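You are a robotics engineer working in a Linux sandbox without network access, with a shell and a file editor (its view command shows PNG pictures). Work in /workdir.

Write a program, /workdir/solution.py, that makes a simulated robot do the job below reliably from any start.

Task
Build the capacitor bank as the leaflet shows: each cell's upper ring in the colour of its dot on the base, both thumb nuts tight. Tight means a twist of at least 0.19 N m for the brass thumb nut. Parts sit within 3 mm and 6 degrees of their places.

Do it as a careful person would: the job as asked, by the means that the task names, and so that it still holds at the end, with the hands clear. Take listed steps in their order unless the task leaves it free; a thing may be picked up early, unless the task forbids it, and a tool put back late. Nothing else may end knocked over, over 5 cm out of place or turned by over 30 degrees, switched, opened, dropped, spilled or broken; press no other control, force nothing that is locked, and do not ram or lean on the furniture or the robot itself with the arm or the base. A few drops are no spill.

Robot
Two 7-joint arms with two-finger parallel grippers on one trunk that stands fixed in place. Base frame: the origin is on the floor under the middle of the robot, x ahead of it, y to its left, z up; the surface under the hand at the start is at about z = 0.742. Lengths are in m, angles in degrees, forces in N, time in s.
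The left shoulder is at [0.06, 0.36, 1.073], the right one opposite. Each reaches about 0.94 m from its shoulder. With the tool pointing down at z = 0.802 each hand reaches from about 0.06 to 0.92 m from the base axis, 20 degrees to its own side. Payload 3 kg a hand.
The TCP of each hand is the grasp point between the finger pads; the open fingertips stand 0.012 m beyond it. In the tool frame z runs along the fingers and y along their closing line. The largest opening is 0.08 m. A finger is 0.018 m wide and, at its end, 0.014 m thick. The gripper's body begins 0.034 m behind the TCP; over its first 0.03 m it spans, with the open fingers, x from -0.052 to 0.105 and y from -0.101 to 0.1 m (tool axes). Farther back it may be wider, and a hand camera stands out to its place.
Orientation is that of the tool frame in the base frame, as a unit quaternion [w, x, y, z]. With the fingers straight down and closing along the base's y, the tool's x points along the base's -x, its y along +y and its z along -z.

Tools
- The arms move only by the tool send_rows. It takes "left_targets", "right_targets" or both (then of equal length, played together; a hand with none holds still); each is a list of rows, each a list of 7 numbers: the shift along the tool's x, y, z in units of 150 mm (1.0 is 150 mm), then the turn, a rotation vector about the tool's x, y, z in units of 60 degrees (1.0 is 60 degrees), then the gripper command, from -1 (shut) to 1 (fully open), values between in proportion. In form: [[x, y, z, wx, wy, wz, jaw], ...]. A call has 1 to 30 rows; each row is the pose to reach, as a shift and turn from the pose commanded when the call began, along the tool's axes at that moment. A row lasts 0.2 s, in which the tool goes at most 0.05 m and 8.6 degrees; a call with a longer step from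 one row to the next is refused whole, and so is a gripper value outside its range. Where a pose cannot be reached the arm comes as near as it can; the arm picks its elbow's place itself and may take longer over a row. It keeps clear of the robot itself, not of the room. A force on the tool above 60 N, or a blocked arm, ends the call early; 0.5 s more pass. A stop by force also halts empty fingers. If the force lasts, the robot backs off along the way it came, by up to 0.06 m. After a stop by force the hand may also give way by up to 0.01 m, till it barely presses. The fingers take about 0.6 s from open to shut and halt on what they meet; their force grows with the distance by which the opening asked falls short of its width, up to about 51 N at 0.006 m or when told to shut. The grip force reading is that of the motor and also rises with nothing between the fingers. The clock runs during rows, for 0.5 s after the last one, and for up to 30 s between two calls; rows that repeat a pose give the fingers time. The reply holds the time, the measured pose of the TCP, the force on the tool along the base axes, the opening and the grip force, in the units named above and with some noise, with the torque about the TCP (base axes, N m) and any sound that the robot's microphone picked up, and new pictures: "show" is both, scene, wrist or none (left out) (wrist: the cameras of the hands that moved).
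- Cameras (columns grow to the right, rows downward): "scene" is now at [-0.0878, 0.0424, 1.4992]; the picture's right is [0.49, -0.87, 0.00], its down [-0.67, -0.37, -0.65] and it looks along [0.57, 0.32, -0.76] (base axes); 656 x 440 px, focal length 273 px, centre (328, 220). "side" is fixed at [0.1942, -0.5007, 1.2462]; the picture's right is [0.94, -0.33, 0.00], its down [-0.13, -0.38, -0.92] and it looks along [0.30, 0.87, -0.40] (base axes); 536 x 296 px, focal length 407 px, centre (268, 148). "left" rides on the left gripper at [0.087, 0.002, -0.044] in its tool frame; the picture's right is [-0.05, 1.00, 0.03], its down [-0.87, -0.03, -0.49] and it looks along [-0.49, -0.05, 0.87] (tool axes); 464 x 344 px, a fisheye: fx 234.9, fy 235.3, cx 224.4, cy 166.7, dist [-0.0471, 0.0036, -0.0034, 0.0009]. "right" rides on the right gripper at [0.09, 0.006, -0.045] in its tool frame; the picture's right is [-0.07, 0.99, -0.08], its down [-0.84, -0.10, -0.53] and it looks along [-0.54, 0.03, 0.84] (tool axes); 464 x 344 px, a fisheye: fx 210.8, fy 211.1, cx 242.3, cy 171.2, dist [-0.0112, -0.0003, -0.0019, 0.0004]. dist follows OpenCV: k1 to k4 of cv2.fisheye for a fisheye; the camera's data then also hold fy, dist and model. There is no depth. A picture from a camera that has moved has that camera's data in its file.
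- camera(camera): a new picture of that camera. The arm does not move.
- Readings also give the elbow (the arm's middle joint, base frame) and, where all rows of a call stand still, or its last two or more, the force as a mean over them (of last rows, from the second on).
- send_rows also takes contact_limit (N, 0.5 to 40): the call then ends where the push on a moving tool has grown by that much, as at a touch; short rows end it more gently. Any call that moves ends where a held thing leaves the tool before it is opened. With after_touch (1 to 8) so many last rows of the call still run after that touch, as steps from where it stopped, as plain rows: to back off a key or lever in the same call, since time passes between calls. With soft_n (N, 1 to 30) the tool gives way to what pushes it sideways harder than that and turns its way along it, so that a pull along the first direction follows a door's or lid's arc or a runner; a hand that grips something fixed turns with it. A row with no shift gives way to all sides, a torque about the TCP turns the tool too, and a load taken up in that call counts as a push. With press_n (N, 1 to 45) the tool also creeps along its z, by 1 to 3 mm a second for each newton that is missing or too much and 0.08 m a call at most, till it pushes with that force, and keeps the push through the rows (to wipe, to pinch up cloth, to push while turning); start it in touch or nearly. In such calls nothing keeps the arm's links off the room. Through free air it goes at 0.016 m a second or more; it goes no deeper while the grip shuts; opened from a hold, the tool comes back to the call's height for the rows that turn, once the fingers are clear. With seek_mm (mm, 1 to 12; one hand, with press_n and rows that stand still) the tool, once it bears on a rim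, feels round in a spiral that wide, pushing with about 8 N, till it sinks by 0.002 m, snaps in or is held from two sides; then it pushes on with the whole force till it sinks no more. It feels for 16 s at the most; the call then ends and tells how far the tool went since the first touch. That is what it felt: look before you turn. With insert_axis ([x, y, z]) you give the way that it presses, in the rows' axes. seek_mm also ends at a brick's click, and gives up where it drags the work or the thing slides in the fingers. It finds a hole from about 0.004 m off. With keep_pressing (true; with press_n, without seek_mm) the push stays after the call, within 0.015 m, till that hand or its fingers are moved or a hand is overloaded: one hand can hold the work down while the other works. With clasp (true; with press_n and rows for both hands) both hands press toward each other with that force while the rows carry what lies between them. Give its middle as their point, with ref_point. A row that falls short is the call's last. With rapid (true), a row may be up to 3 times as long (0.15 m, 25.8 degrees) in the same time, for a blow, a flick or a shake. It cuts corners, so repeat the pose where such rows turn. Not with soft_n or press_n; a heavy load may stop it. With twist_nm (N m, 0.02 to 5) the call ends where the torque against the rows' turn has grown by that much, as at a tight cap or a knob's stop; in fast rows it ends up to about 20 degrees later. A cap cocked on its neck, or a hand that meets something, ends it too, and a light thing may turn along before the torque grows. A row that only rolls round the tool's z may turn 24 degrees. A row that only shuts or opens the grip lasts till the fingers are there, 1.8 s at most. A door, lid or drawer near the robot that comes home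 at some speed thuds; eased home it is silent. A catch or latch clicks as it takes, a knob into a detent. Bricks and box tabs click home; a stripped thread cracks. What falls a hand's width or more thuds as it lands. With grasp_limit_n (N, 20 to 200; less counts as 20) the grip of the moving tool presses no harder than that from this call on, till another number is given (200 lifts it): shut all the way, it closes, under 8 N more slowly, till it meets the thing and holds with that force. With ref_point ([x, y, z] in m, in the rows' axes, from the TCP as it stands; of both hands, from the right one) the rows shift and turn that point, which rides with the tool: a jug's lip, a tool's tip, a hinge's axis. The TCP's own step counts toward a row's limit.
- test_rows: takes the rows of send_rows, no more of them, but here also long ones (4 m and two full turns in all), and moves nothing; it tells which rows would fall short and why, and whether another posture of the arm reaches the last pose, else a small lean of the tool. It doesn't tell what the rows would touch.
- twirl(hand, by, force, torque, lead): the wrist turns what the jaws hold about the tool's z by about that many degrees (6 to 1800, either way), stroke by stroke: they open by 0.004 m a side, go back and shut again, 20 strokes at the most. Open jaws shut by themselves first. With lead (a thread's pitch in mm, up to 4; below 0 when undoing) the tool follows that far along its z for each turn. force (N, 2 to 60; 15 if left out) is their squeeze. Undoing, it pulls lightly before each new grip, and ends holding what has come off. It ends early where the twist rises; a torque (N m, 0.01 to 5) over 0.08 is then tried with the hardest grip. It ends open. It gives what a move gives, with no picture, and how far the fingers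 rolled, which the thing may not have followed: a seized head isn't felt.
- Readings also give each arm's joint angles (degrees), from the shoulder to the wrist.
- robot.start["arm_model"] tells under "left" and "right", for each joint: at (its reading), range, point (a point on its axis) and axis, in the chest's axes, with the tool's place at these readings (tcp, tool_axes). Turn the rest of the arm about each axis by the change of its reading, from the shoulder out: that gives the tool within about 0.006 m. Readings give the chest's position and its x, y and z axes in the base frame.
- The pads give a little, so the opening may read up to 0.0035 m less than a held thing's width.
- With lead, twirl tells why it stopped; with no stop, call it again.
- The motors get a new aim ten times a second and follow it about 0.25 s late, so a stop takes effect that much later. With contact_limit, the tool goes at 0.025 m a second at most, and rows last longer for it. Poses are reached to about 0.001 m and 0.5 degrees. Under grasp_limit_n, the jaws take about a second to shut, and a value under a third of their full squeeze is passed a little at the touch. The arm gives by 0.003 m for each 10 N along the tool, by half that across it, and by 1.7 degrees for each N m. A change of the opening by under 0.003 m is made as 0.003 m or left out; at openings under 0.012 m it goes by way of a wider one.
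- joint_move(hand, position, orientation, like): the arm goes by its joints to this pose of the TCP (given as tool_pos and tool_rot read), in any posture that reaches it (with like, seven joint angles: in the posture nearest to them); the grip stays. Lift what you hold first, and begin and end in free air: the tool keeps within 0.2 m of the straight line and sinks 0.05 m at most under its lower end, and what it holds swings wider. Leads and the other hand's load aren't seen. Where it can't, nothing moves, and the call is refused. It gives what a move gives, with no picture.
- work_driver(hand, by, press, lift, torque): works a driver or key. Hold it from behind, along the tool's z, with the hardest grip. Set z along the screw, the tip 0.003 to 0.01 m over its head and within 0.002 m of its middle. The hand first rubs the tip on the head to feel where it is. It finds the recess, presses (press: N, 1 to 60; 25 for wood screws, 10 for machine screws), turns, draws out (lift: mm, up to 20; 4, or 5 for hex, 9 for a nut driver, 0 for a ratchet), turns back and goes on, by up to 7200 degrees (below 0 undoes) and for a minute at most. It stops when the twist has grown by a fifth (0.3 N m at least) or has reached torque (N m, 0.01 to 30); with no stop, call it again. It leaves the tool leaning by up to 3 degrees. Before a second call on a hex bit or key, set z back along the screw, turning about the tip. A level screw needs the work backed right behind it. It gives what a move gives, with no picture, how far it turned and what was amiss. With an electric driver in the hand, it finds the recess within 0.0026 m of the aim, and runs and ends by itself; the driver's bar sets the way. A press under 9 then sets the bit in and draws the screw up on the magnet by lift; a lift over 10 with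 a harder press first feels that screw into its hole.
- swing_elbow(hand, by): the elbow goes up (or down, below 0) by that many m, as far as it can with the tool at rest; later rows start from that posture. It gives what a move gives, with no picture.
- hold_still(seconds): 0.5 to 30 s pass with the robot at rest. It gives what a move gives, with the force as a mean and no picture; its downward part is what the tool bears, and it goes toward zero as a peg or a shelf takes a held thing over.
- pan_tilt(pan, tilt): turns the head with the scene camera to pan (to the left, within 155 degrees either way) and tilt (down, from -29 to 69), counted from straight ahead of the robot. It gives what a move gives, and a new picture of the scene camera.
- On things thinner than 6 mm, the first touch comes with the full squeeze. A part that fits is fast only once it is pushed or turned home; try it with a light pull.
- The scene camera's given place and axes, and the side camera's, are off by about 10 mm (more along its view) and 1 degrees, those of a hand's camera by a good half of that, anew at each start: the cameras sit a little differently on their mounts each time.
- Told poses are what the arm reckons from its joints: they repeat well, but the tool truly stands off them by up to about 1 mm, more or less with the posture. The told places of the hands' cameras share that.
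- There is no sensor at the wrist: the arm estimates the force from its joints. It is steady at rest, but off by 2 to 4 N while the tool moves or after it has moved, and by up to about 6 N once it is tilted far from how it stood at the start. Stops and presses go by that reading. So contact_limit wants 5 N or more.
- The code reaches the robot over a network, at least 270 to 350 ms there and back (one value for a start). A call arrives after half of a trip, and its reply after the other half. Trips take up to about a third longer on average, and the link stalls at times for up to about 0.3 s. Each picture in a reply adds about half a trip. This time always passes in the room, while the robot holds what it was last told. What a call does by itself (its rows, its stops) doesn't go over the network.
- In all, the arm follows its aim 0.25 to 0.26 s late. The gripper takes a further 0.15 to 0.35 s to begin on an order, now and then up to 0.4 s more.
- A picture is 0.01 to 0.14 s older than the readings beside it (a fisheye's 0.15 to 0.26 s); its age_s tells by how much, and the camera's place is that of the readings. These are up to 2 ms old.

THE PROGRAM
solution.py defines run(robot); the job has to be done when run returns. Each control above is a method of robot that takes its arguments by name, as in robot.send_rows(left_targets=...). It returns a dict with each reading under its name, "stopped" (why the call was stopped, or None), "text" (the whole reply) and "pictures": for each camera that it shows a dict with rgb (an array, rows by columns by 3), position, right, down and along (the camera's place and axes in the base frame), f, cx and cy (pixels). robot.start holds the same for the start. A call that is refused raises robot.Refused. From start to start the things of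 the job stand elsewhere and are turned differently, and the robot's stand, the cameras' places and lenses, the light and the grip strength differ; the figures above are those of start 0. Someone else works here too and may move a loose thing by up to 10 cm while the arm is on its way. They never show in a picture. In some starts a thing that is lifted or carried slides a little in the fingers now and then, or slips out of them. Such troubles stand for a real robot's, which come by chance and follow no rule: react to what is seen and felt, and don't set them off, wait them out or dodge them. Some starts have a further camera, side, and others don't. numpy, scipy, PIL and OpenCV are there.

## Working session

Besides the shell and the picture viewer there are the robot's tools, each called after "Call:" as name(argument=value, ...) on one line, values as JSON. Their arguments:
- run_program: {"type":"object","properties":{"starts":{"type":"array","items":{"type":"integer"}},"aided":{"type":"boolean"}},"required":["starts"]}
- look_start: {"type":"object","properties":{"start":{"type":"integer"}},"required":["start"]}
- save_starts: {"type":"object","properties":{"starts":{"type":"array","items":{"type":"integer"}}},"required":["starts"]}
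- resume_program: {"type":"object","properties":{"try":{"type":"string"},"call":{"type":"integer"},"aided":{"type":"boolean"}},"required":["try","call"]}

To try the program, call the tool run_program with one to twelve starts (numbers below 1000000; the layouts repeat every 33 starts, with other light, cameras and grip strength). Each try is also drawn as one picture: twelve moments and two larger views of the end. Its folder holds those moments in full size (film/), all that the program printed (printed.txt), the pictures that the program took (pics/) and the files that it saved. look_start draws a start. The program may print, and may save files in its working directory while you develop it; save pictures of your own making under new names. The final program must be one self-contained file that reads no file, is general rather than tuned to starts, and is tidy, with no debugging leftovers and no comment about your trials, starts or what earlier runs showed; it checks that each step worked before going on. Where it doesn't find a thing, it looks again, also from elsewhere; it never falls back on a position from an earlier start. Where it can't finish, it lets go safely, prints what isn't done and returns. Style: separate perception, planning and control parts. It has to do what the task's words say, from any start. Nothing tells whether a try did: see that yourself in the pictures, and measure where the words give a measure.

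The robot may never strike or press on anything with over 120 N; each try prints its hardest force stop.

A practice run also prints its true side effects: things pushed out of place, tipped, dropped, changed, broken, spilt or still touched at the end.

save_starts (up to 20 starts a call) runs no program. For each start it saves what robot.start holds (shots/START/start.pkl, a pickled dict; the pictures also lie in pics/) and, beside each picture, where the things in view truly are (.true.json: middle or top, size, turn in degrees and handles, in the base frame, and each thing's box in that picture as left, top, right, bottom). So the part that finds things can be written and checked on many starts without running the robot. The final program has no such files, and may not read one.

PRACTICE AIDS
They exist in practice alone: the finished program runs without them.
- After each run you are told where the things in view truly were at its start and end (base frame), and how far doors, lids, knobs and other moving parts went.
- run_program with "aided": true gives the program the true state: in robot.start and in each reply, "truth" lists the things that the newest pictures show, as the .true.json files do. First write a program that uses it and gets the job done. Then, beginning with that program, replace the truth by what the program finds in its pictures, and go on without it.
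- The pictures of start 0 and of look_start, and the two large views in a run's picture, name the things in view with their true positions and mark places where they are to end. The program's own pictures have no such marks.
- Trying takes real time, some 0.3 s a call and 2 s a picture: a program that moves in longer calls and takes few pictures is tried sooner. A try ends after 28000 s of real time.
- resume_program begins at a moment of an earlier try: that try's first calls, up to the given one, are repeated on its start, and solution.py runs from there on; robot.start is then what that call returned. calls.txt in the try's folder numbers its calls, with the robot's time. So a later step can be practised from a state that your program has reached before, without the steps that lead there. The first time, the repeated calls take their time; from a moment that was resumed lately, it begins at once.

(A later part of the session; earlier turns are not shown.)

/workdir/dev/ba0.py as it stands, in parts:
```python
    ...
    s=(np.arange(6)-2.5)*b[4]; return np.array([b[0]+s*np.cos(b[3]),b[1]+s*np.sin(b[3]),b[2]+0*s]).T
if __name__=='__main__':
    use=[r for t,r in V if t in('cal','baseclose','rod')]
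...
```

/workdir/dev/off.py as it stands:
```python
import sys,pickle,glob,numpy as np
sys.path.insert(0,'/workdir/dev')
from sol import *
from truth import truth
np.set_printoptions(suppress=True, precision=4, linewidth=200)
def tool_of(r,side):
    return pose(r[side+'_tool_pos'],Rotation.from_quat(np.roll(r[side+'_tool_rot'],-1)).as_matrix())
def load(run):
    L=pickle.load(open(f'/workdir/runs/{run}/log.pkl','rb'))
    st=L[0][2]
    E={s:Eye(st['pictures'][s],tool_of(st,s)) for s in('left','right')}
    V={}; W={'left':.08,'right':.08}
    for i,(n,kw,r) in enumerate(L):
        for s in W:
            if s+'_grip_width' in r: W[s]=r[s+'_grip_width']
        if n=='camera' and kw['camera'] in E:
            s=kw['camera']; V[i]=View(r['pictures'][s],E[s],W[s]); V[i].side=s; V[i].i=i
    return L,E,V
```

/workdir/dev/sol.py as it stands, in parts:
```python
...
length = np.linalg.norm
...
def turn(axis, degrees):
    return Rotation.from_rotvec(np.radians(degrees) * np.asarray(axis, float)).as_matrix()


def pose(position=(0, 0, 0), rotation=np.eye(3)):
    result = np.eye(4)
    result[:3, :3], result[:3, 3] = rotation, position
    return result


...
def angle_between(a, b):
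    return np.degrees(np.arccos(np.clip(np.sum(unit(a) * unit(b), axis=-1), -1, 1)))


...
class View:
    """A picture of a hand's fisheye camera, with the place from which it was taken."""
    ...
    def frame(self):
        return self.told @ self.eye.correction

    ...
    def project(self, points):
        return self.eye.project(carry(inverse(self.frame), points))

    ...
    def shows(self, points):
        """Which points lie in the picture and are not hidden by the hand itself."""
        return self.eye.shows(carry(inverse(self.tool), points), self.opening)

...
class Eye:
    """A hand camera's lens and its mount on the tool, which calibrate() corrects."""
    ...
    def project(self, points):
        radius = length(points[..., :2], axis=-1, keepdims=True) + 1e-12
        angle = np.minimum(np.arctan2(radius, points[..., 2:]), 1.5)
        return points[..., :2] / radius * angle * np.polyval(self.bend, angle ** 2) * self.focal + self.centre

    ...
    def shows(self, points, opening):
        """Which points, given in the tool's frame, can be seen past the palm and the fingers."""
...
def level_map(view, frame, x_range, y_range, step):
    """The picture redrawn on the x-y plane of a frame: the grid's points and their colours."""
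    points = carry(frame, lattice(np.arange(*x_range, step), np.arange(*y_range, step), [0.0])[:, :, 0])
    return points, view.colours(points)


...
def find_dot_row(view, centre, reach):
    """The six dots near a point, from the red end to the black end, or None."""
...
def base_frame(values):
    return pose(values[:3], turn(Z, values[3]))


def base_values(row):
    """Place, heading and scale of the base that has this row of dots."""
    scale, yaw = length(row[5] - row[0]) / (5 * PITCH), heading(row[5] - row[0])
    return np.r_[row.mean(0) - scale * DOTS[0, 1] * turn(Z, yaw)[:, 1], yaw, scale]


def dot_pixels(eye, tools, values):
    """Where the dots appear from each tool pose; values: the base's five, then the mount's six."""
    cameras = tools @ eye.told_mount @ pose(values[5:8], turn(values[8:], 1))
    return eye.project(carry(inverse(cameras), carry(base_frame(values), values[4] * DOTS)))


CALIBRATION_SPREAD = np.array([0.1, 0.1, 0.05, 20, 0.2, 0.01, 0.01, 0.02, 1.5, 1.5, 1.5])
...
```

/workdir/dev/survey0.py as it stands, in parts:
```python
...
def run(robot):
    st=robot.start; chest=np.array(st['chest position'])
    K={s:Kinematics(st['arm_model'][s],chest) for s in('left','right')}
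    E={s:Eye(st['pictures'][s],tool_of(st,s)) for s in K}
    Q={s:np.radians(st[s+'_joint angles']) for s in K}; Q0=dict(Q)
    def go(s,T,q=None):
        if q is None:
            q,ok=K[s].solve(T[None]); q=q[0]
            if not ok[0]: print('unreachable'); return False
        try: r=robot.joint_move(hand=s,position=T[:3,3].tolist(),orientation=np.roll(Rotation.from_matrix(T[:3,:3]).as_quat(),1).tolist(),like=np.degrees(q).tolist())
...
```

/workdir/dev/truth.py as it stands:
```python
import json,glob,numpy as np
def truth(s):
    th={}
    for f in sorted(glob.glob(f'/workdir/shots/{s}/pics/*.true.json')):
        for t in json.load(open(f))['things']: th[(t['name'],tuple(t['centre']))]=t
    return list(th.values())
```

Call:
run_program(starts=[3,6,11,13,17,21,26,30], aided=true)

```text
start 3: the program ran to its end; ended at 111 s after 79 calls; force stops 0; side effects: none; picture: runs/010_start3/film.png
truly, at the start (base frame, m): blue cell middle [0.509, 0.338, 0.759], turned -35.0 degrees; blue cell middle [0.586, 0.286, 0.785], turned 32.0 degrees; blue cell middle [0.658, 0.355, 0.785], turned -156.0 degrees; blue cell middle [0.921, 0.258, 0.759], turned -13.0 degrees; blue cell middle [0.76, 0.168, 0.759], turned 9.0 degrees; blue cell middle [0.729, 0.285, 0.785], turned -74.0 degrees; copper link middle [0.439, -0.145, 0.76], turned -88.0 degrees; copper link middle [0.498, -0.158, 0.76], turned -90.0 degrees; copper link middle [0.543, -0.17, 0.76], turned 77.0 degrees; copper link middle [0.599, -0.181, 0.76], turned 90.0 degrees; copper link middle [0.656, -0.188, 0.76], turned 69.0 degrees; cell frame middle [0.546, 0.084, 0.746], turned -104.0 degrees; clamp bar middle [0.456, 0.107, 0.746], turned -99.0 degrees; red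 terminal post middle [0.383, -0.224, 0.753], turned 174.0 degrees; black terminal post middle [0.766, 0.011, 0.753], turned -146.0 degrees; brass thumb nut middle [0.641, -0.319, 0.748], turned -80.0 degrees
truly, at the end (base frame, m): blue cell middle [0.509, 0.338, 0.759], turned -35.0 degrees; blue cell middle [0.586, 0.286, 0.785], turned 32.0 degrees; blue cell middle [0.658, 0.355, 0.785], turned -156.0 degrees; blue cell middle [0.921, 0.258, 0.759], turned -13.0 degrees; blue cell middle [0.76, 0.168, 0.759], turned 9.0 degrees; blue cell middle [0.729, 0.285, 0.785], turned -74.0 degrees; copper link middle [0.439, -0.145, 0.76], turned -88.0 degrees; copper link middle [0.498, -0.158, 0.76], turned -90.0 degrees; copper link middle [0.543, -0.17, 0.76], turned 77.0 degrees; copper link middle [0.599, -0.181, 0.76], turned 90.0 degrees; copper link middle [0.656, -0.188, 0.76], turned 69.0 degrees; cell frame middle [0.546, 0.084, 0.746], turned -104.0 degrees; clamp bar middle [0.456, 0.107, 0.746], turned -99.0 degrees; red terminal post middle [0.383, -0.224, 0.753], turned 174.0 degrees; black terminal post middle [0.766, 0.011, 0.753], turned -146.0 degrees; brass thumb nut middle [0.641, -0.319, 0.748], turned -80.0 degrees
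cal right None [0. 0. 0.] [0. 0. 0.]
cpu 1.8

start 6: the program ran to its end; ended at 119 s after 79 calls; force stops 0; side effects: none; picture: runs/010_start6/film.png
truly, at the start (base frame, m): blue cell middle [0.476, 0.75, 0.762], turned -64.0 degrees; blue cell middle [0.534, 0.608, 0.788], turned -25.0 degrees; blue cell middle [0.592, 0.69, 0.788], turned 168.0 degrees; blue cell middle [0.44, 0.625, 0.762], turned 5.0 degrees; blue cell middle [0.59, 0.792, 0.762], turned 104.0 degrees; blue cell middle [0.675, 0.634, 0.788], turned 161.0 degrees; copper link middle [0.553, 0.082, 0.763], turned -81.0 degrees; copper link middle [0.6, 0.098, 0.763], turned 94.0 degrees; copper link middle [0.653, 0.108, 0.763], turned -81.0 degrees; copper link middle [0.698, 0.126, 0.763], turned 80.0 degrees; copper link middle [0.741, 0.141, 0.763], turned -98.0 degrees; cell frame middle [0.536, 0.384, 0.75], turned -71.0 degrees; clamp bar middle [0.462, 0.275, 0.749], turned -80.0 degrees; red terminal post middle [0.855, 0.015, 0.756], turned -59.0 degrees; black terminal post middle [0.633, -0.005, 0.756], turned -162.0 degrees; brass thumb nut middle [0.54, 0.001, 0.752], turned -145.0 degrees
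truly, at the end (base frame, m): blue cell middle [0.476, 0.75, 0.762], turned -64.0 degrees; blue cell middle [0.534, 0.608, 0.788], turned -25.0 degrees; blue cell middle [0.592, 0.69, 0.788], turned 168.0 degrees; blue cell middle [0.44, 0.625, 0.762], turned 5.0 degrees; blue cell middle [0.59, 0.792, 0.762], turned 104.0 degrees; blue cell middle [0.675, 0.634, 0.788], turned 161.0 degrees; copper link middle [0.553, 0.082, 0.763], turned -81.0 degrees; copper link middle [0.6, 0.098, 0.763], turned 94.0 degrees; copper link middle [0.653, 0.108, 0.763], turned -81.0 degrees; copper link middle [0.698, 0.126, 0.763], turned 80.0 degrees; copper link middle [0.741, 0.141, 0.763], turned -98.0 degrees; cell frame middle [0.536, 0.384, 0.75], turned -71.0 degrees; clamp bar middle [0.462, 0.275, 0.749], turned -80.0 degrees; red terminal post middle [0.855, 0.015, 0.756], turned -59.0 degrees; black terminal post middle [0.633, -0.005, 0.756], turned -162.0 degrees; brass thumb nut middle [0.54, 0.001, 0.752], turned -145.0 degrees
cal right [  0.6454   0.4031   0.7601 -70.855    0.9933] [-2.3447  4.9662  1.2731] [-0.5601 -0.4062 -0.1679]
cpu 1.9

start 11: the program ran to its end; ended at 126 s after 79 calls; force stops 0; side effects: none; picture: runs/010_start11/film.png
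truly, at the start (base frame, m): blue cell middle [0.319, 0.464, 0.758], turned 111.0 degrees; blue cell middle [0.454, 0.499, 0.785], turned 134.0 degrees; blue cell middle [0.518, 0.587, 0.785], turned 148.0 degrees; blue cell middle [0.638, 0.33, 0.758], turned -22.0 degrees; blue cell middle [0.308, 0.554, 0.758], turned 122.0 degrees; blue cell middle [0.608, 0.525, 0.785], turned -137.0 degrees; copper link middle [0.482, -0.043, 0.756], turned -73.0 degrees; copper link middle [0.533, -0.02, 0.756], turned 105.0 degrees; copper link middle [0.588, -0.01, 0.756], turned -46.0 degrees; copper link middle [0.639, 0.013, 0.756], turned -50.0 degrees; copper link middle [0.681, 0.03, 0.756], turned -55.0 degrees; cell frame middle [0.436, 0.185, 0.744], turned 96.0 degrees; clamp bar middle [0.372, 0.134, 0.743], turned 97.0 degrees; red terminal post middle [0.541, -0.103, 0.751], turned 32.0 degrees; black terminal post middle [0.846, -0.062, 0.751], turned 50.0 degrees; brass thumb nut middle [0.763, -0.116, 0.746], turned -24.0 degrees
truly, at the end (base frame, m): blue cell middle [0.319, 0.464, 0.758], turned 111.0 degrees; blue cell middle [0.454, 0.499, 0.785], turned 134.0 degrees; blue cell middle [0.518, 0.587, 0.785], turned 148.0 degrees; blue cell middle [0.638, 0.33, 0.758], turned -22.0 degrees; blue cell middle [0.308, 0.554, 0.758], turned 122.0 degrees; blue cell middle [0.608, 0.525, 0.785], turned -137.0 degrees; copper link middle [0.482, -0.043, 0.756], turned -73.0 degrees; copper link middle [0.533, -0.02, 0.756], turned 105.0 degrees; copper link middle [0.588, -0.01, 0.756], turned -46.0 degrees; copper link middle [0.639, 0.013, 0.756], turned -50.0 degrees; copper link middle [0.681, 0.03, 0.756], turned -55.0 degrees; cell frame middle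 [0.436, 0.185, 0.744], turned 96.0 degrees; clamp bar middle [0.372, 0.134, 0.743], turned 97.0 degrees; red terminal post middle [0.541, -0.103, 0.751], turned 32.0 degrees; black terminal post middle [0.846, -0.062, 0.751], turned 50.0 degrees; brass thumb nut middle [0.763, -0.116, 0.746], turned -24.0 degrees
cal right [  0.5524   0.2347   0.7549 -77.0213   1.0823] [ 0.9919 -4.2855  1.168 ] [-0.1573 -0.4108 -0.4599]
cpu 1.8

start 13: the program ran to its end; ended at 113 s after 79 calls; force stops 0; side effects: none; picture: runs/010_start13/film.png
truly, at the start (base frame, m): blue cell middle [0.946, 0.376, 0.752], turned -51.0 degrees; blue cell middle [0.575, 0.312, 0.777], turned 37.0 degrees; blue cell middle [0.656, 0.37, 0.777], turned -142.0 degrees; blue cell middle [0.749, 0.009, 0.752], turned 133.0 degrees; blue cell middle [0.653, 0.491, 0.752], turned 177.0 degrees; blue cell middle [0.717, 0.291, 0.777], turned 165.0 degrees; copper link middle [0.439, -0.128, 0.752], turned 71.0 degrees; copper link middle [0.485, -0.128, 0.752], turned 82.0 degrees; copper link middle [0.535, -0.139, 0.752], turned -115.0 degrees; copper link middle [0.579, -0.141, 0.752], turned -93.0 degrees; copper link middle [0.628, -0.152, 0.752], turned 94.0 degrees; cell frame middle [0.564, 0.105, 0.739], turned -97.0 degrees; clamp bar middle [0.473, 0.139, 0.739], turned -100.0 degrees; red terminal post middle [0.692, -0.141, 0.746], turned -80.0 degrees; black terminal post middle [0.795, -0.234, 0.746], turned -92.0 degrees; brass thumb nut middle [0.439, -0.201, 0.741], turned 163.0 degrees
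truly, at the end (base frame, m): blue cell middle [0.946, 0.376, 0.752], turned -51.0 degrees; blue cell middle [0.575, 0.312, 0.777], turned 37.0 degrees; blue cell middle [0.656, 0.37, 0.777], turned -142.0 degrees; blue cell middle [0.749, 0.009, 0.752], turned 133.0 degrees; blue cell middle [0.653, 0.491, 0.752], turned 177.0 degrees; blue cell middle [0.717, 0.291, 0.777], turned 165.0 degrees; copper link middle [0.439, -0.128, 0.752], turned 71.0 degrees; copper link middle [0.485, -0.128, 0.752], turned 82.0 degrees; copper link middle [0.535, -0.139, 0.752], turned -115.0 degrees; copper link middle [0.579, -0.141, 0.752], turned -93.0 degrees; copper link middle [0.628, -0.152, 0.752], turned 94.0 degrees; cell frame middle [0.564, 0.105, 0.739], turned -97.0 degrees; clamp bar middle [0.473, 0.139, 0.739], turned -100.0 degrees; red terminal post middle [0.692, -0.141, 0.746], turned -80.0 degrees; black terminal post middle [0.795, -0.234, 0.746], turned -92.0 degrees; brass thumb nut middle [0.439, -0.201, 0.741], turned 163.0 degrees
cal right None [0. 0. 0.] [0. 0. 0.]
cpu 1.8

start 17: the program ran to its end; ended at 119 s after 79 calls; force stops 0; side effects: none; picture: runs/010_start17/film.png
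truly, at the start (base frame, m): blue cell middle [0.54, 0.367, 0.792], turned -41.0 degrees; blue cell middle [0.538, 0.296, 0.792], turned -141.0 degrees; blue cell middle [0.613, 0.365, 0.792], turned -55.0 degrees; blue cell middle [0.638, 0.462, 0.766], turned -134.0 degrees; blue cell middle [0.81, 0.425, 0.766], turned 54.0 degrees; blue cell middle [0.684, 0.292, 0.792], turned 8.0 degrees; copper link middle [0.494, -0.181, 0.765], turned -98.0 degrees; copper link middle [0.546, -0.177, 0.765], turned -73.0 degrees; copper link middle [0.595, -0.17, 0.765], turned 115.0 degrees; copper link middle [0.64, -0.166, 0.765], turned 106.0 degrees; copper link middle [0.69, -0.158, 0.765], turned 108.0 degrees; cell frame middle [0.491, 0.061, 0.753], turned -98.0 degrees; clamp bar middle [0.459, 0.263, 0.752], turned 84.0 degrees; red terminal post middle [0.596, -0.325, 0.759], turned -20.0 degrees; black terminal post middle [0.49, -0.303, 0.759], turned 165.0 degrees; brass thumb nut middle [0.563, -0.286, 0.755], turned 174.0 degrees
truly, at the end (base frame, m): blue cell middle [0.54, 0.367, 0.792], turned -41.0 degrees; blue cell middle [0.538, 0.296, 0.792], turned -141.0 degrees; blue cell middle [0.613, 0.365, 0.792], turned -55.0 degrees; blue cell middle [0.638, 0.462, 0.766], turned -134.0 degrees; blue cell middle [0.81, 0.425, 0.766], turned 54.0 degrees; blue cell middle [0.684, 0.292, 0.792], turned 8.0 degrees; copper link middle [0.494, -0.181, 0.765], turned -98.0 degrees; copper link middle [0.546, -0.177, 0.765], turned -73.0 degrees; copper link middle [0.595, -0.17, 0.765], turned 115.0 degrees; copper link middle [0.64, -0.166, 0.765], turned 106.0 degrees; copper link middle [0.69, -0.158, 0.765], turned 108.0 degrees; cell frame middle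 [0.491, 0.061, 0.753], turned -98.0 degrees; clamp bar middle [0.459, 0.263, 0.752], turned 84.0 degrees; red terminal post middle [0.596, -0.325, 0.759], turned -20.0 degrees; black terminal post middle [0.49, -0.303, 0.759], turned 165.0 degrees; brass thumb nut middle [0.563, -0.286, 0.755], turned 174.0 degrees
cal right [   0.6187    0.07      0.7624 -105.0781    1.0142] [0.1581 3.4978 6.251 ] [ 0.3011 -0.1903 -0.4259]
cpu 1.9

start 21: the program ran to its end; ended at 119 s after 79 calls; force stops 0; side effects: none; picture: runs/010_start21/film.png
truly, at the start (base frame, m): blue cell middle [0.594, 0.571, 0.765], turned 154.0 degrees; blue cell middle [0.573, 0.426, 0.791], turned -54.0 degrees; blue cell middle [0.637, 0.505, 0.791], turned -154.0 degrees; blue cell middle [0.75, 0.368, 0.765], turned -128.0 degrees; blue cell middle [0.481, 0.495, 0.765], turned -103.0 degrees; blue cell middle [0.718, 0.443, 0.791], turned 30.0 degrees; copper link middle [0.599, -0.034, 0.764], turned -96.0 degrees; copper link middle [0.647, -0.027, 0.764], turned -99.0 degrees; copper link middle [0.705, -0.027, 0.764], turned -115.0 degrees; copper link middle [0.753, -0.015, 0.764], turned -83.0 degrees; copper link middle [0.807, -0.014, 0.764], turned 95.0 degrees; cell frame middle [0.59, 0.207, 0.752], turned -81.0 degrees; clamp bar middle [0.495, 0.209, 0.751], turned -84.0 degrees; red terminal post middle [0.559, -0.151, 0.759], turned 156.0 degrees; black terminal post middle [0.893, -0.17, 0.759], turned 71.0 degrees; brass thumb nut middle [0.616, -0.172, 0.754], turned -41.0 degrees
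truly, at the end (base frame, m): blue cell middle [0.594, 0.571, 0.765], turned 154.0 degrees; blue cell middle [0.573, 0.426, 0.791], turned -54.0 degrees; blue cell middle [0.637, 0.505, 0.791], turned -154.0 degrees; blue cell middle [0.75, 0.368, 0.765], turned -128.0 degrees; blue cell middle [0.481, 0.495, 0.765], turned -103.0 degrees; blue cell middle [0.718, 0.443, 0.791], turned 30.0 degrees; copper link middle [0.599, -0.034, 0.764], turned -96.0 degrees; copper link middle [0.647, -0.027, 0.764], turned -99.0 degrees; copper link middle [0.705, -0.027, 0.764], turned -115.0 degrees; copper link middle [0.753, -0.015, 0.764], turned -83.0 degrees; copper link middle [0.807, -0.014, 0.764], turned 95.0 degrees; cell frame middle [0.59, 0.207, 0.752], turned -81.0 degrees; clamp bar middle [0.495, 0.209, 0.751], turned -84.0 degrees; red terminal post middle [0.559, -0.151, 0.759], turned 156.0 degrees; black terminal post middle [0.893, -0.17, 0.759], turned 71.0 degrees; brass thumb nut middle [0.616, -0.172, 0.754], turned -41.0 degrees
cal right [  0.6935   0.1994   0.7614 -83.054    1.0152] [-0.946  -4.7583 -2.7444] [-0.2296 -0.3528  1.0907]
cpu 1.9

start 26: the program ran to its end; ended at 113 s after 79 calls; force stops 0; side effects: none; picture: runs/010_start26/film.png
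truly, at the start (base frame, m): blue cell middle [0.425, 0.639, 0.756], turned 21.0 degrees; blue cell middle [0.407, 0.474, 0.782], turned -90.0 degrees; blue cell middle [0.463, 0.557, 0.782], turned -177.0 degrees; blue cell middle [0.632, 0.596, 0.756], turned -111.0 degrees; blue cell middle [0.29, 0.436, 0.756], turned 153.0 degrees; blue cell middle [0.548, 0.503, 0.782], turned 91.0 degrees; copper link middle [0.432, -0.02, 0.755], turned -76.0 degrees; copper link middle [0.481, -0.016, 0.755], turned 104.0 degrees; copper link middle [0.533, -0.013, 0.755], turned -84.0 degrees; copper link middle [0.59, -0.017, 0.755], turned -90.0 degrees; copper link middle [0.647, -0.009, 0.755], turned 105.0 degrees; cell frame middle [0.439, 0.243, 0.743], turned -82.0 degrees; clamp bar middle [0.353, 0.214, 0.743], turned -91.0 degrees; red terminal post middle [0.73, 0.004, 0.75], turned -117.0 degrees; black terminal post middle [0.749, -0.096, 0.75], turned -50.0 degrees; brass thumb nut middle [0.581, -0.13, 0.745], turned 163.0 degrees
truly, at the end (base frame, m): blue cell middle [0.425, 0.639, 0.756], turned 21.0 degrees; blue cell middle [0.407, 0.474, 0.782], turned -90.0 degrees; blue cell middle [0.463, 0.557, 0.782], turned -177.0 degrees; blue cell middle [0.632, 0.596, 0.756], turned -111.0 degrees; blue cell middle [0.29, 0.436, 0.756], turned 153.0 degrees; blue cell middle [0.548, 0.503, 0.782], turned 91.0 degrees; copper link middle [0.432, -0.02, 0.755], turned -76.0 degrees; copper link middle [0.481, -0.016, 0.755], turned 104.0 degrees; copper link middle [0.533, -0.013, 0.755], turned -84.0 degrees; copper link middle [0.59, -0.017, 0.755], turned -90.0 degrees; copper link middle [0.647, -0.009, 0.755], turned 105.0 degrees; cell frame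 middle [0.439, 0.243, 0.743], turned -82.0 degrees; clamp bar middle [0.353, 0.214, 0.743], turned -91.0 degrees; red terminal post middle [0.73, 0.004, 0.75], turned -117.0 degrees; black terminal post middle [0.749, -0.096, 0.75], turned -50.0 degrees; brass thumb nut middle [0.581, -0.13, 0.745], turned 163.0 degrees
cal right None [0. 0. 0.] [0. 0. 0.]
cpu 1.8

start 30: the program ran to its end; ended at 115 s after 79 calls; force stops 0; side effects: none; picture: runs/010_start30/film.png
truly, at the start (base frame, m): blue cell middle [0.383, 0.273, 0.755], turned 9.0 degrees; blue cell middle [0.507, 0.482, 0.78], turned -21.0 degrees; blue cell middle [0.577, 0.551, 0.78], turned -63.0 degrees; blue cell middle [0.474, 0.65, 0.755], turned 89.0 degrees; blue cell middle [0.691, 0.308, 0.755], turned 4.0 degrees; blue cell middle [0.647, 0.482, 0.78], turned 53.0 degrees; copper link middle [0.471, -0.044, 0.754], turned 107.0 degrees; copper link middle [0.523, -0.024, 0.754], turned -83.0 degrees; copper link middle [0.569, -0.02, 0.754], turned -73.0 degrees; copper link middle [0.618, -0.01, 0.754], turned 124.0 degrees; copper link middle [0.665, 0.004, 0.754], turned 114.0 degrees; cell frame middle [0.499, 0.206, 0.742], turned -88.0 degrees; clamp bar middle [0.426, 0.255, 0.742], turned -89.0 degrees; red terminal post middle [0.61, -0.088, 0.749], turned -131.0 degrees; black terminal post middle [0.679, 0.087, 0.749], turned 96.0 degrees; brass thumb nut middle [0.834, 0.06, 0.744], turned -90.0 degrees
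truly, at the end (base frame, m): blue cell middle [0.383, 0.273, 0.755], turned 9.0 degrees; blue cell middle [0.507, 0.482, 0.78], turned -21.0 degrees; blue cell middle [0.577, 0.551, 0.78], turned -63.0 degrees; blue cell middle [0.474, 0.65, 0.755], turned 89.0 degrees; blue cell middle [0.691, 0.308, 0.755], turned 4.0 degrees; blue cell middle [0.647, 0.482, 0.78], turned 53.0 degrees; copper link middle [0.471, -0.044, 0.754], turned 107.0 degrees; copper link middle [0.523, -0.024, 0.754], turned -83.0 degrees; copper link middle [0.569, -0.02, 0.754], turned -73.0 degrees; copper link middle [0.618, -0.01, 0.754], turned 124.0 degrees; copper link middle [0.665, 0.004, 0.754], turned 114.0 degrees; cell frame middle [0.499, 0.206, 0.742], turned -88.0 degrees; clamp bar middle [0.426, 0.255, 0.742], turned -89.0 degrees; red terminal post middle [0.61, -0.088, 0.749], turned -131.0 degrees; black terminal post middle [0.679, 0.087, 0.749], turned 96.0 degrees; brass thumb nut middle [0.834, 0.06, 0.744], turned -90.0 degrees
cal right None [0. 0. 0.] [0. 0. 0.]
cpu 1.8
```

```bash
cd /workdir && cat > /tmp/t.py <<'EOF'
import sys,os; sys.path.insert(0,'/workdir/dev')
from off import *
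import warnings; warnings.simplefilter('ignore')
def rough(run):
    L,E,V=load(run); vs=list(V.values()); st=L[0][2]
    sc=st['pictures']['scene']; aim=sc['position']+sc['along']*(.756-sc['position'][2])/sc['along'][2]
    base=base_values(find_dot_row(vs[0],aim,.4))
    for side in E:
        eye=E[side]; rows=[(v,find_dot_row(v,base[:3],.2)) for v in [v for v in vs[1:] if v.side==side][:8]]
        rows=[(v,r) for v,r in rows if r is not None]
        seen=np.array([v.project(r) for v,r in rows]); tools=np.array([v.tool for v,_ in rows]); guess=np.r_[base,np.zeros(6)]; spread=CALIBRATION_SPREAD
        def misfit(values): return np.r_[np.nan_to_num(dot_pixels(eye, tools, values) - seen).ravel(), 0.5 * (values - guess) / spread]
        values = least_squares(misfit, guess, x_scale=spread).x; values = least_squares(misfit, values, x_scale=spread, loss="cauchy", f_scale=1).x
        eye.correction=pose(values[5:8], turn(values[8:], 1)); base=values[:5]
    return L,E,vs,base
if __name__=='__main__':
  ims=[]
  for run in sorted(glob.glob('/workdir/runs/009*')+glob.glob('/workdir/runs/010*')):
    run=os.path.basename(run); L,E,vs,base=rough(run); B=base_frame(base)@pose([0,0,-.014*base[4]])
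    M=[]
    for v in vs:
        P,C=level_map(v,B,(-.56,.64),(-.34,.36),.002); ok=v.shows(P)&(angle_between(v.frame[:3,3]-P,Z)<60); C[~ok]=np.nan; M.append(C)
    im=np.nan_to_num(np.nanmedian(M,0)).transpose(1,0,2)[::-1,:,::-1].clip(0,255).astype(np.uint8).copy()
    for x in np.arange(-.5,.61,.1):
        for y in np.arange(-.3,.31,.1): cv2.circle(im,(int((x+.56)/.002),int((.36-y)/.002)),1,(0,255,0),-1)
    cv2.putText(im,run[4:]+' s%.3f yaw %.0f'%(base[4],base[3]),(4,16),0,.55,(0,255,255),2); ims.append(im)
  cv2.imwrite('/workdir/v/m.png',np.vstack([np.hstack(ims[i:i+3]) for i in range(0,12,3)]))
EOF
cp /tmp/t.py dev/rough.py; python3 /tmp/t.py
```

```text
(no output)
```

View /workdir/v/m.png

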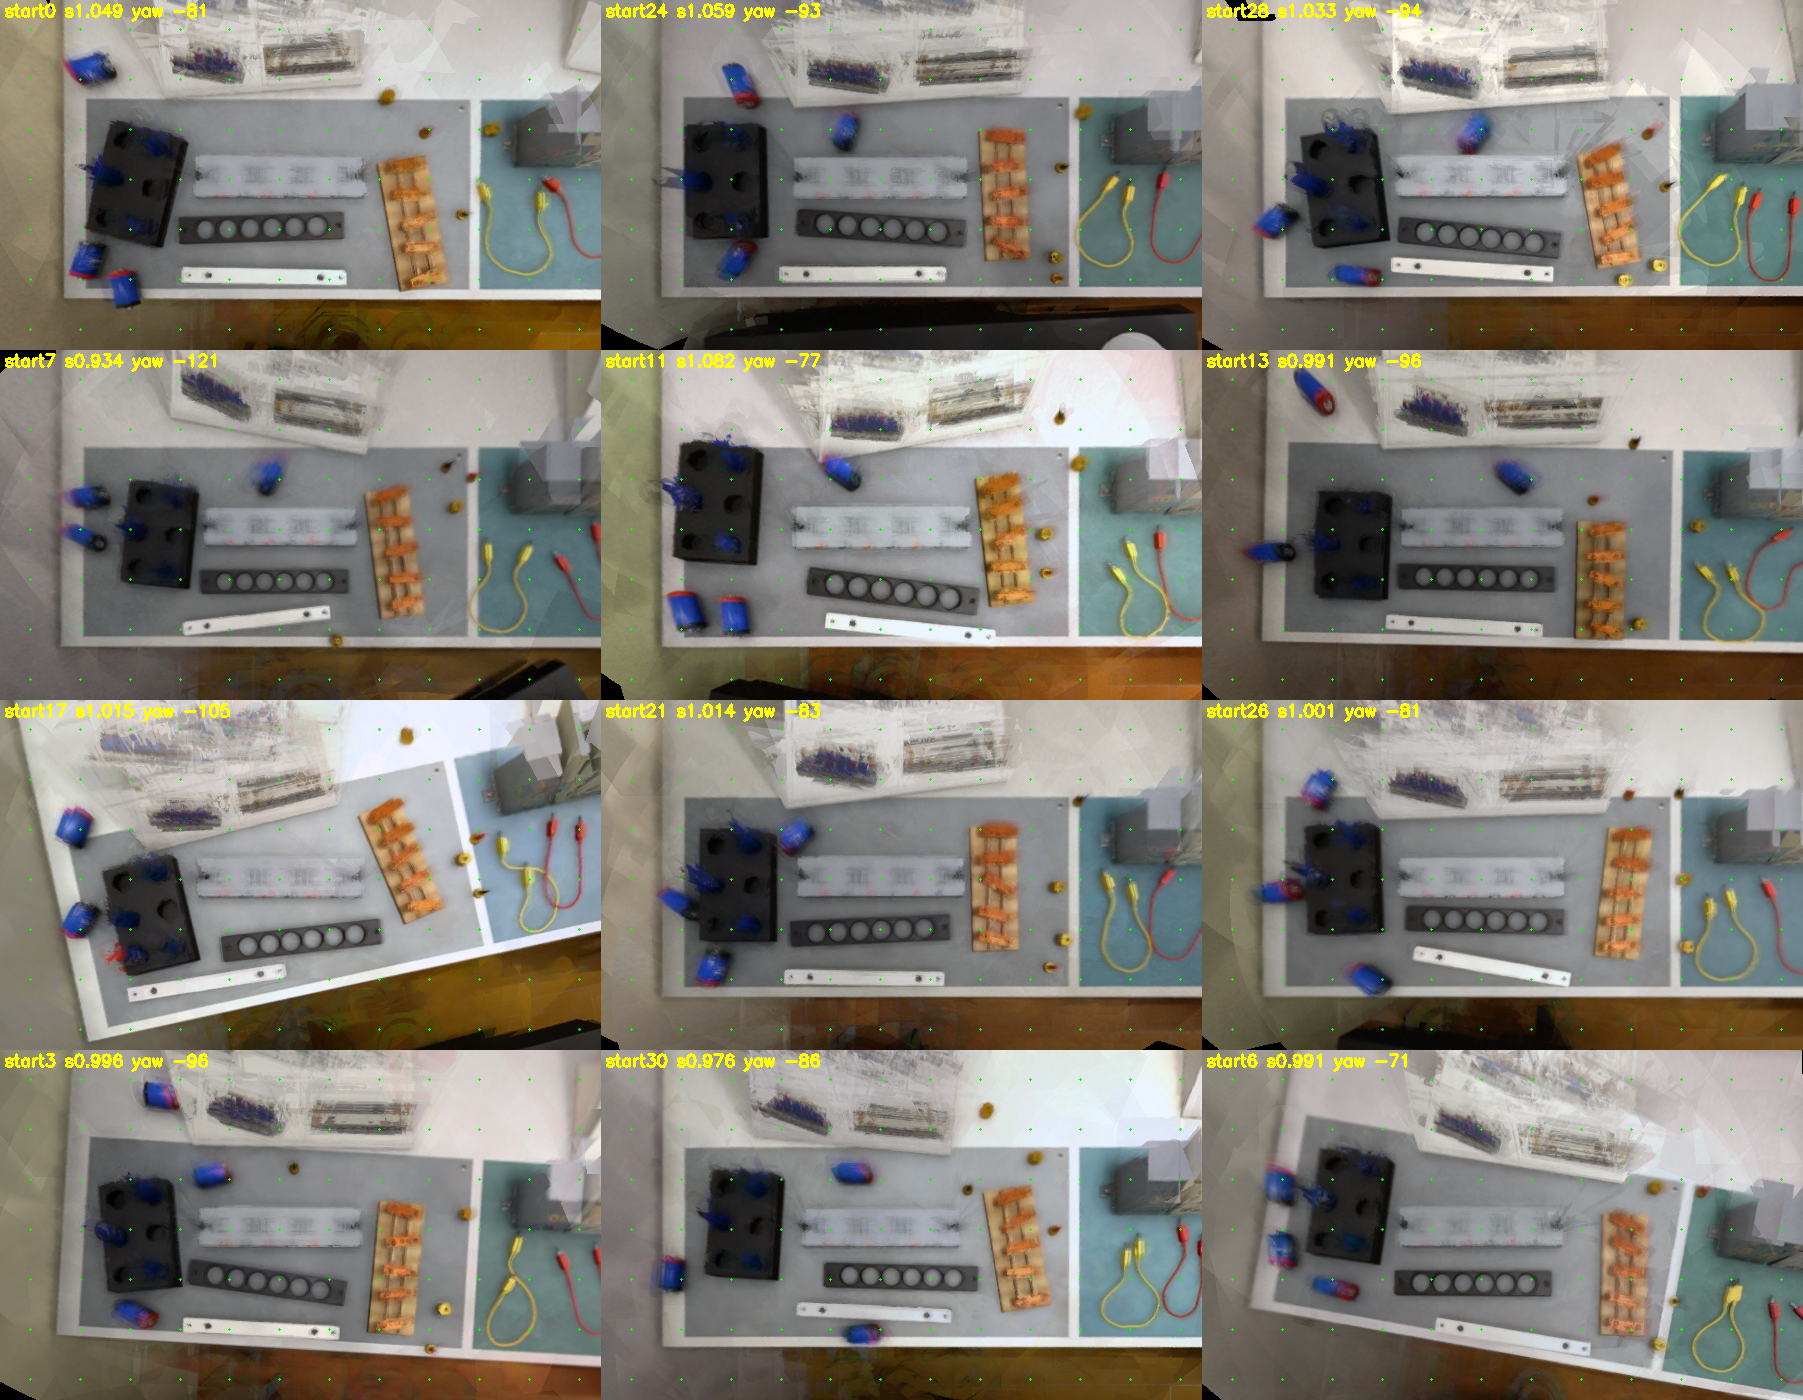

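```bash
cd /workdir && cat > /tmp/t.py <<'EOF'
import sys,os; sys.path.insert(0,'/workdir/dev')
from rough import *
ims=[]
for run in ['009_start7','009_start28']:
    L,E,vs,base=rough(run); B=base_frame(base)
    for z,yr,idx in((-base[2],(-.8,-.1),(0,12)),(-.014,(0,.7),(10,11))):
      for k in idx:
        v=vs[k]; P,C=level_map(v,B@pose([0,0,z]),(-.7,-.26),yr,.002); C=255*(C/np.percentile(C,98))**.6
        im=C.transpose(1,0,2)[::-1,:,::-1].clip(0,255).astype(np.uint8).copy()
        for x in np.arange(-.6,-.29,.1):
            for y in np.arange(*yr,.1): cv2.circle(im,(int((x+.7)/.002),int((yr[1]-y)/.002)),1,(0,255,0),-1)
        ims.append(im)
cv2.imwrite('/workdir/v/m.png',np.hstack(ims))
EOF
python3 /tmp/t.py; cat dev/e4.py | head -40; head -c 1500 runs/008_start4/out.txt
```

```text
def run(robot):
    L=Arm(robot,'left'); Rr=Arm(robot,'right')
    rec('start',robot.start)
    K=Kin(robot.start['arm_model']['left'],np.array(robot.start['chest position']))
    Rr.go([0.45,-0.45,1.06],tag='park')
    def jm(p,R,tag):
        q,e=K.solve(p,R); print(tag,'ik',np.degrees(q[0]).round(1),e)
        try: r=robot.joint_move(hand='left',position=list(map(float,p)),orientation=[float(v) for v in np.roll(Rot.from_matrix(R).as_quat(),1)],like=np.degrees(q[0]).tolist())
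        except robot.Refused as ex: print('  refused',ex); return False
        L.read(r); L.cp,L.cR=np.array(p,float),R
        def rep(): print('   t',L.r['clock'],((L.p-p)*1000).round(1),Rot.from_matrix(L.R@R.T).as_rotvec(degrees=True).round(2),L.q,L.F,L.r['stopped'],(K.forward(np.radians(L.q)[None])[0][0]-L.p)*1000)
        rep()
        for i in range(2): L.read(robot.hold_still(seconds=.5)); rep()
        return True
    jm([.6,.05,.95],down(-95),'a'); print(L.r['text'][:60],[k for k in L.r])
    jm([.6,.05,.95],down(60),'b')
    jm([.5,.3,.92],down(-180),'c')
    jm([.6,.05,.95],down(0,45),'d')
    jm([.55,.3,.95],down(-60,45),'e')
    jm([.55,.3,.95],down(-170,45),'f')
    jm([.31,.36,.88],down(-90,0),'near')
    print(robot.test_rows(left_targets=[[0,0,.1/.15,0,0,0,1]]))
    print(robot.test_rows(left_targets=[[0,0,.05/.15,0,0,0,1],[0,6,0,0,0,0,1]]))
    jm([.31,.36,.88],down(0,0),'near')
    jm([.31,.36,.88],down(-170,45),'near')
    jm([.6,.05,.74],down(-95),'into table')
    jm([.6,.3,.95],down(0),'g')
    a=np.radians(12)
    jm([.06+.85*np.cos(a),.36+.85*np.sin(a),.85],down(12,47),'far')
    for d in (.85,.87,.88,.885,.89,.895,.9):
        L.go([.06+d*np.cos(a),.36+d*np.sin(a),.815],hold=2,tag=f'far{d}'); print(K.solve(L.cp,L.cR)[1],L.r['text'].split('head pan')[1][20:])
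    L.sync(); L.go([.06+.85*np.cos(a),.36+.85*np.sin(a),.87],down(12,47)); L.go([.7,.4,.95],down(0))
    jm([.6,.045,.92],down(-95),'base')
    L.go([.592,.043,.78],jaw=-1,hold=3,tag='above')
    for i in range(3): L.go(hold=1,tag='still')
    for d in ([.0005,0,0],[.0005,0,0],[0,.0005,0],[0,-.001,0],[-.001,0,0]): L.go(L.cp+d,hold=1,tag='nudge')
    for lim,step in ((6,.005),(6,.001),(10,.002)):
        L.go([.592,.043,.755],step=step,contact_limit=lim,tag='touch',hold=0); print(L.r['text'][:200])
        L.go(hold=2,tag='still')
        L.go(L.cp+[0,0,.01],tag='up',hold=2)
park t 2.9 err [-0.1 -0.7 -0.5] [ 0.   -0.11  0.  ] p [ 0.4499 -0.4507  1.0595] F [ 1.1 -1.1  0.3] w 0.08 q [  0.2 -25.7 -12.6 146.1  -6.2  59.2  -8. ] stop None
a ik [ 29.9  20.4   0.  109.6   0.   50.  -65.1] [0.]
   t 5.7 [ 0.2 -0.3 -0.9] [ 0.16 -0.01 -0.11] [ 29.6  20.5   0.3 109.4  -0.3  50.2 -65. ] [0.6 1.6 1.2] None [0.2619 0.1528 0.9445]
   t 7.0 [ 0.2  0.1 -0.7] [ 0.16 -0.01  0.06] [ 29.6  20.5   0.3 109.5  -0.3  50.1 -64.9] [0.8 1.8 1.2] None [-0.0168 -0.0904  0.1382]
   t 8.4 [ 0.2  0.1 -0.7] [ 0.16 -0.01  0.06] [ 29.6  20.5   0.3 109.5  -0.3  50.1 -64.9] [0.7 1.8 1.1] None [-0.0168 -0.0904  0.1382]
clock: 8.4
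left_tool_pos: [0.6002, 0.0501, 0.9493]
left_tool ['stopped', 'text', 'clock', 'left_tool_pos', 'left_tool_rot', 'left_force', 'left_mean force', 'left_moment', 'left_grip_width', 'left_grip_force', 'left_joint angles', 'left_elbow', 'right_tool_pos', 'right_tool_rot', 'right_force', 'right_mean force', 'right_moment', 'right_grip_width', 'right_grip_force', 'right_joint angles', 'right_elbow', 'chest position', 'chest axes', 'head pan, tilt', 'truth', 'pictures']
b ik [ 29.9  20.4   0.  109.6   0.   50.   89.9] [0.]
   t 13.2 [0.3 0.4 0.1] [ 0.26  0.02 -0.1 ] [ 30.6  20.4  -0.8 109.4   0.1  50.3  89.7] [-0.1 -0.2  0.2] None [0.2706 0.0212 0.8972]
   t 14.5 [0.2 0.3 0.2] [ 0.26  0.02 -0.1 ] [ 30.6  20.4  -0.8 109.4   0.1  50.3  89.6] [ 0.  -0.2  0.1] None [0.3707 0.1212 0.7972]
   t 15.9 [0.3 0.4 0.2] [ 0.26  0.02 -0.1 ] [ 30.6  20.4  -0.8 109.4   0.1  50.3  
```

View /workdir/v/m.png

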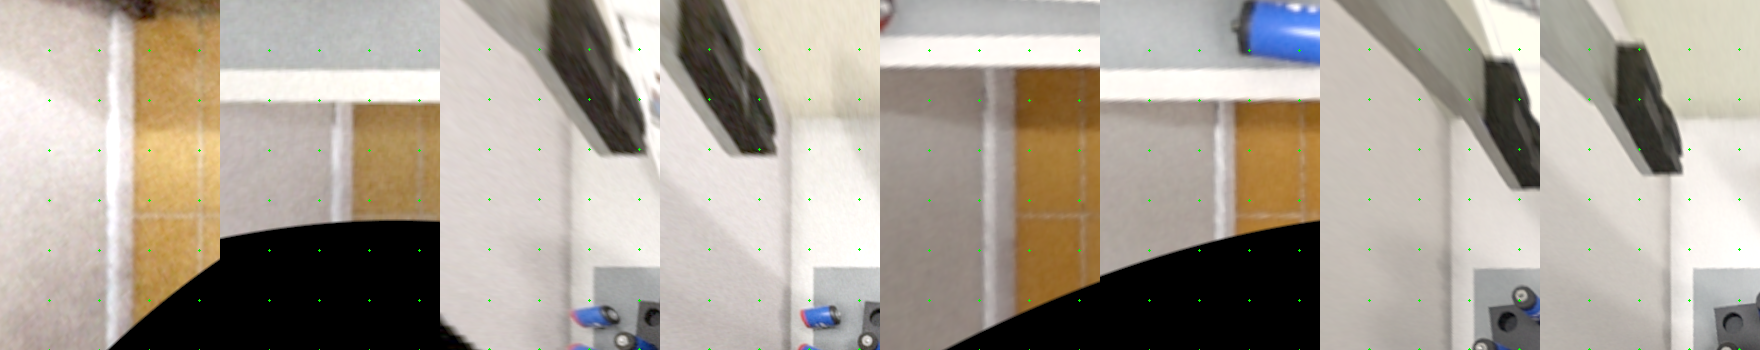

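```bash
cd /workdir && cat > /tmp/t.py <<'EOF'
import sys,os; sys.path.insert(0,'/workdir/dev')
from off import *
ims=[]
for run,s in(('004_start0',0),('007_start4',4)):
    L=pickle.load(open(f'/workdir/runs/{run}/log.pkl','rb')); st=L[0][1]
    E={k:Eye(st['pictures'][k],tool_of(st,k)) for k in('left','right')}
    vs=[View(p,E[k],.08) for t,r in L for k,p in r.get('pictures',{}).items() if k in E]
    for name,n in(('blue cell',6),('red term',2),('black term',2),('nut',2)):
        c=[(length(v.frame[:3,3]-t['centre']),i,j) for i,v in enumerate(vs) for j,t in enumerate(truth(s)) if name in t['name'] and v.shows(np.array(t['centre']))]
        for d,i,j in sorted(c)[:n]:
            u=vs[i].project(np.array(truth(s)[j]['centre'])); r=int((.05 if 'cell' in name else .026)*230/d)
            im=cv2.getRectSubPix(vs[i].rgb.clip(0,255).astype(np.uint8),(2*r,2*r),tuple(map(float,u)))
            im=(255*(im/255)**.7).astype(np.uint8)
            ims.append(cv2.resize(im[::-1,::-1,::-1],(230,230),interpolation=cv2.INTER_CUBIC))
cv2.imwrite('/workdir/v/m.png',np.vstack([np.hstack(ims[i:i+6]) for i in range(0,24,6)]))
EOF
python3 /tmp/t.py
```

```text
(no output)
```

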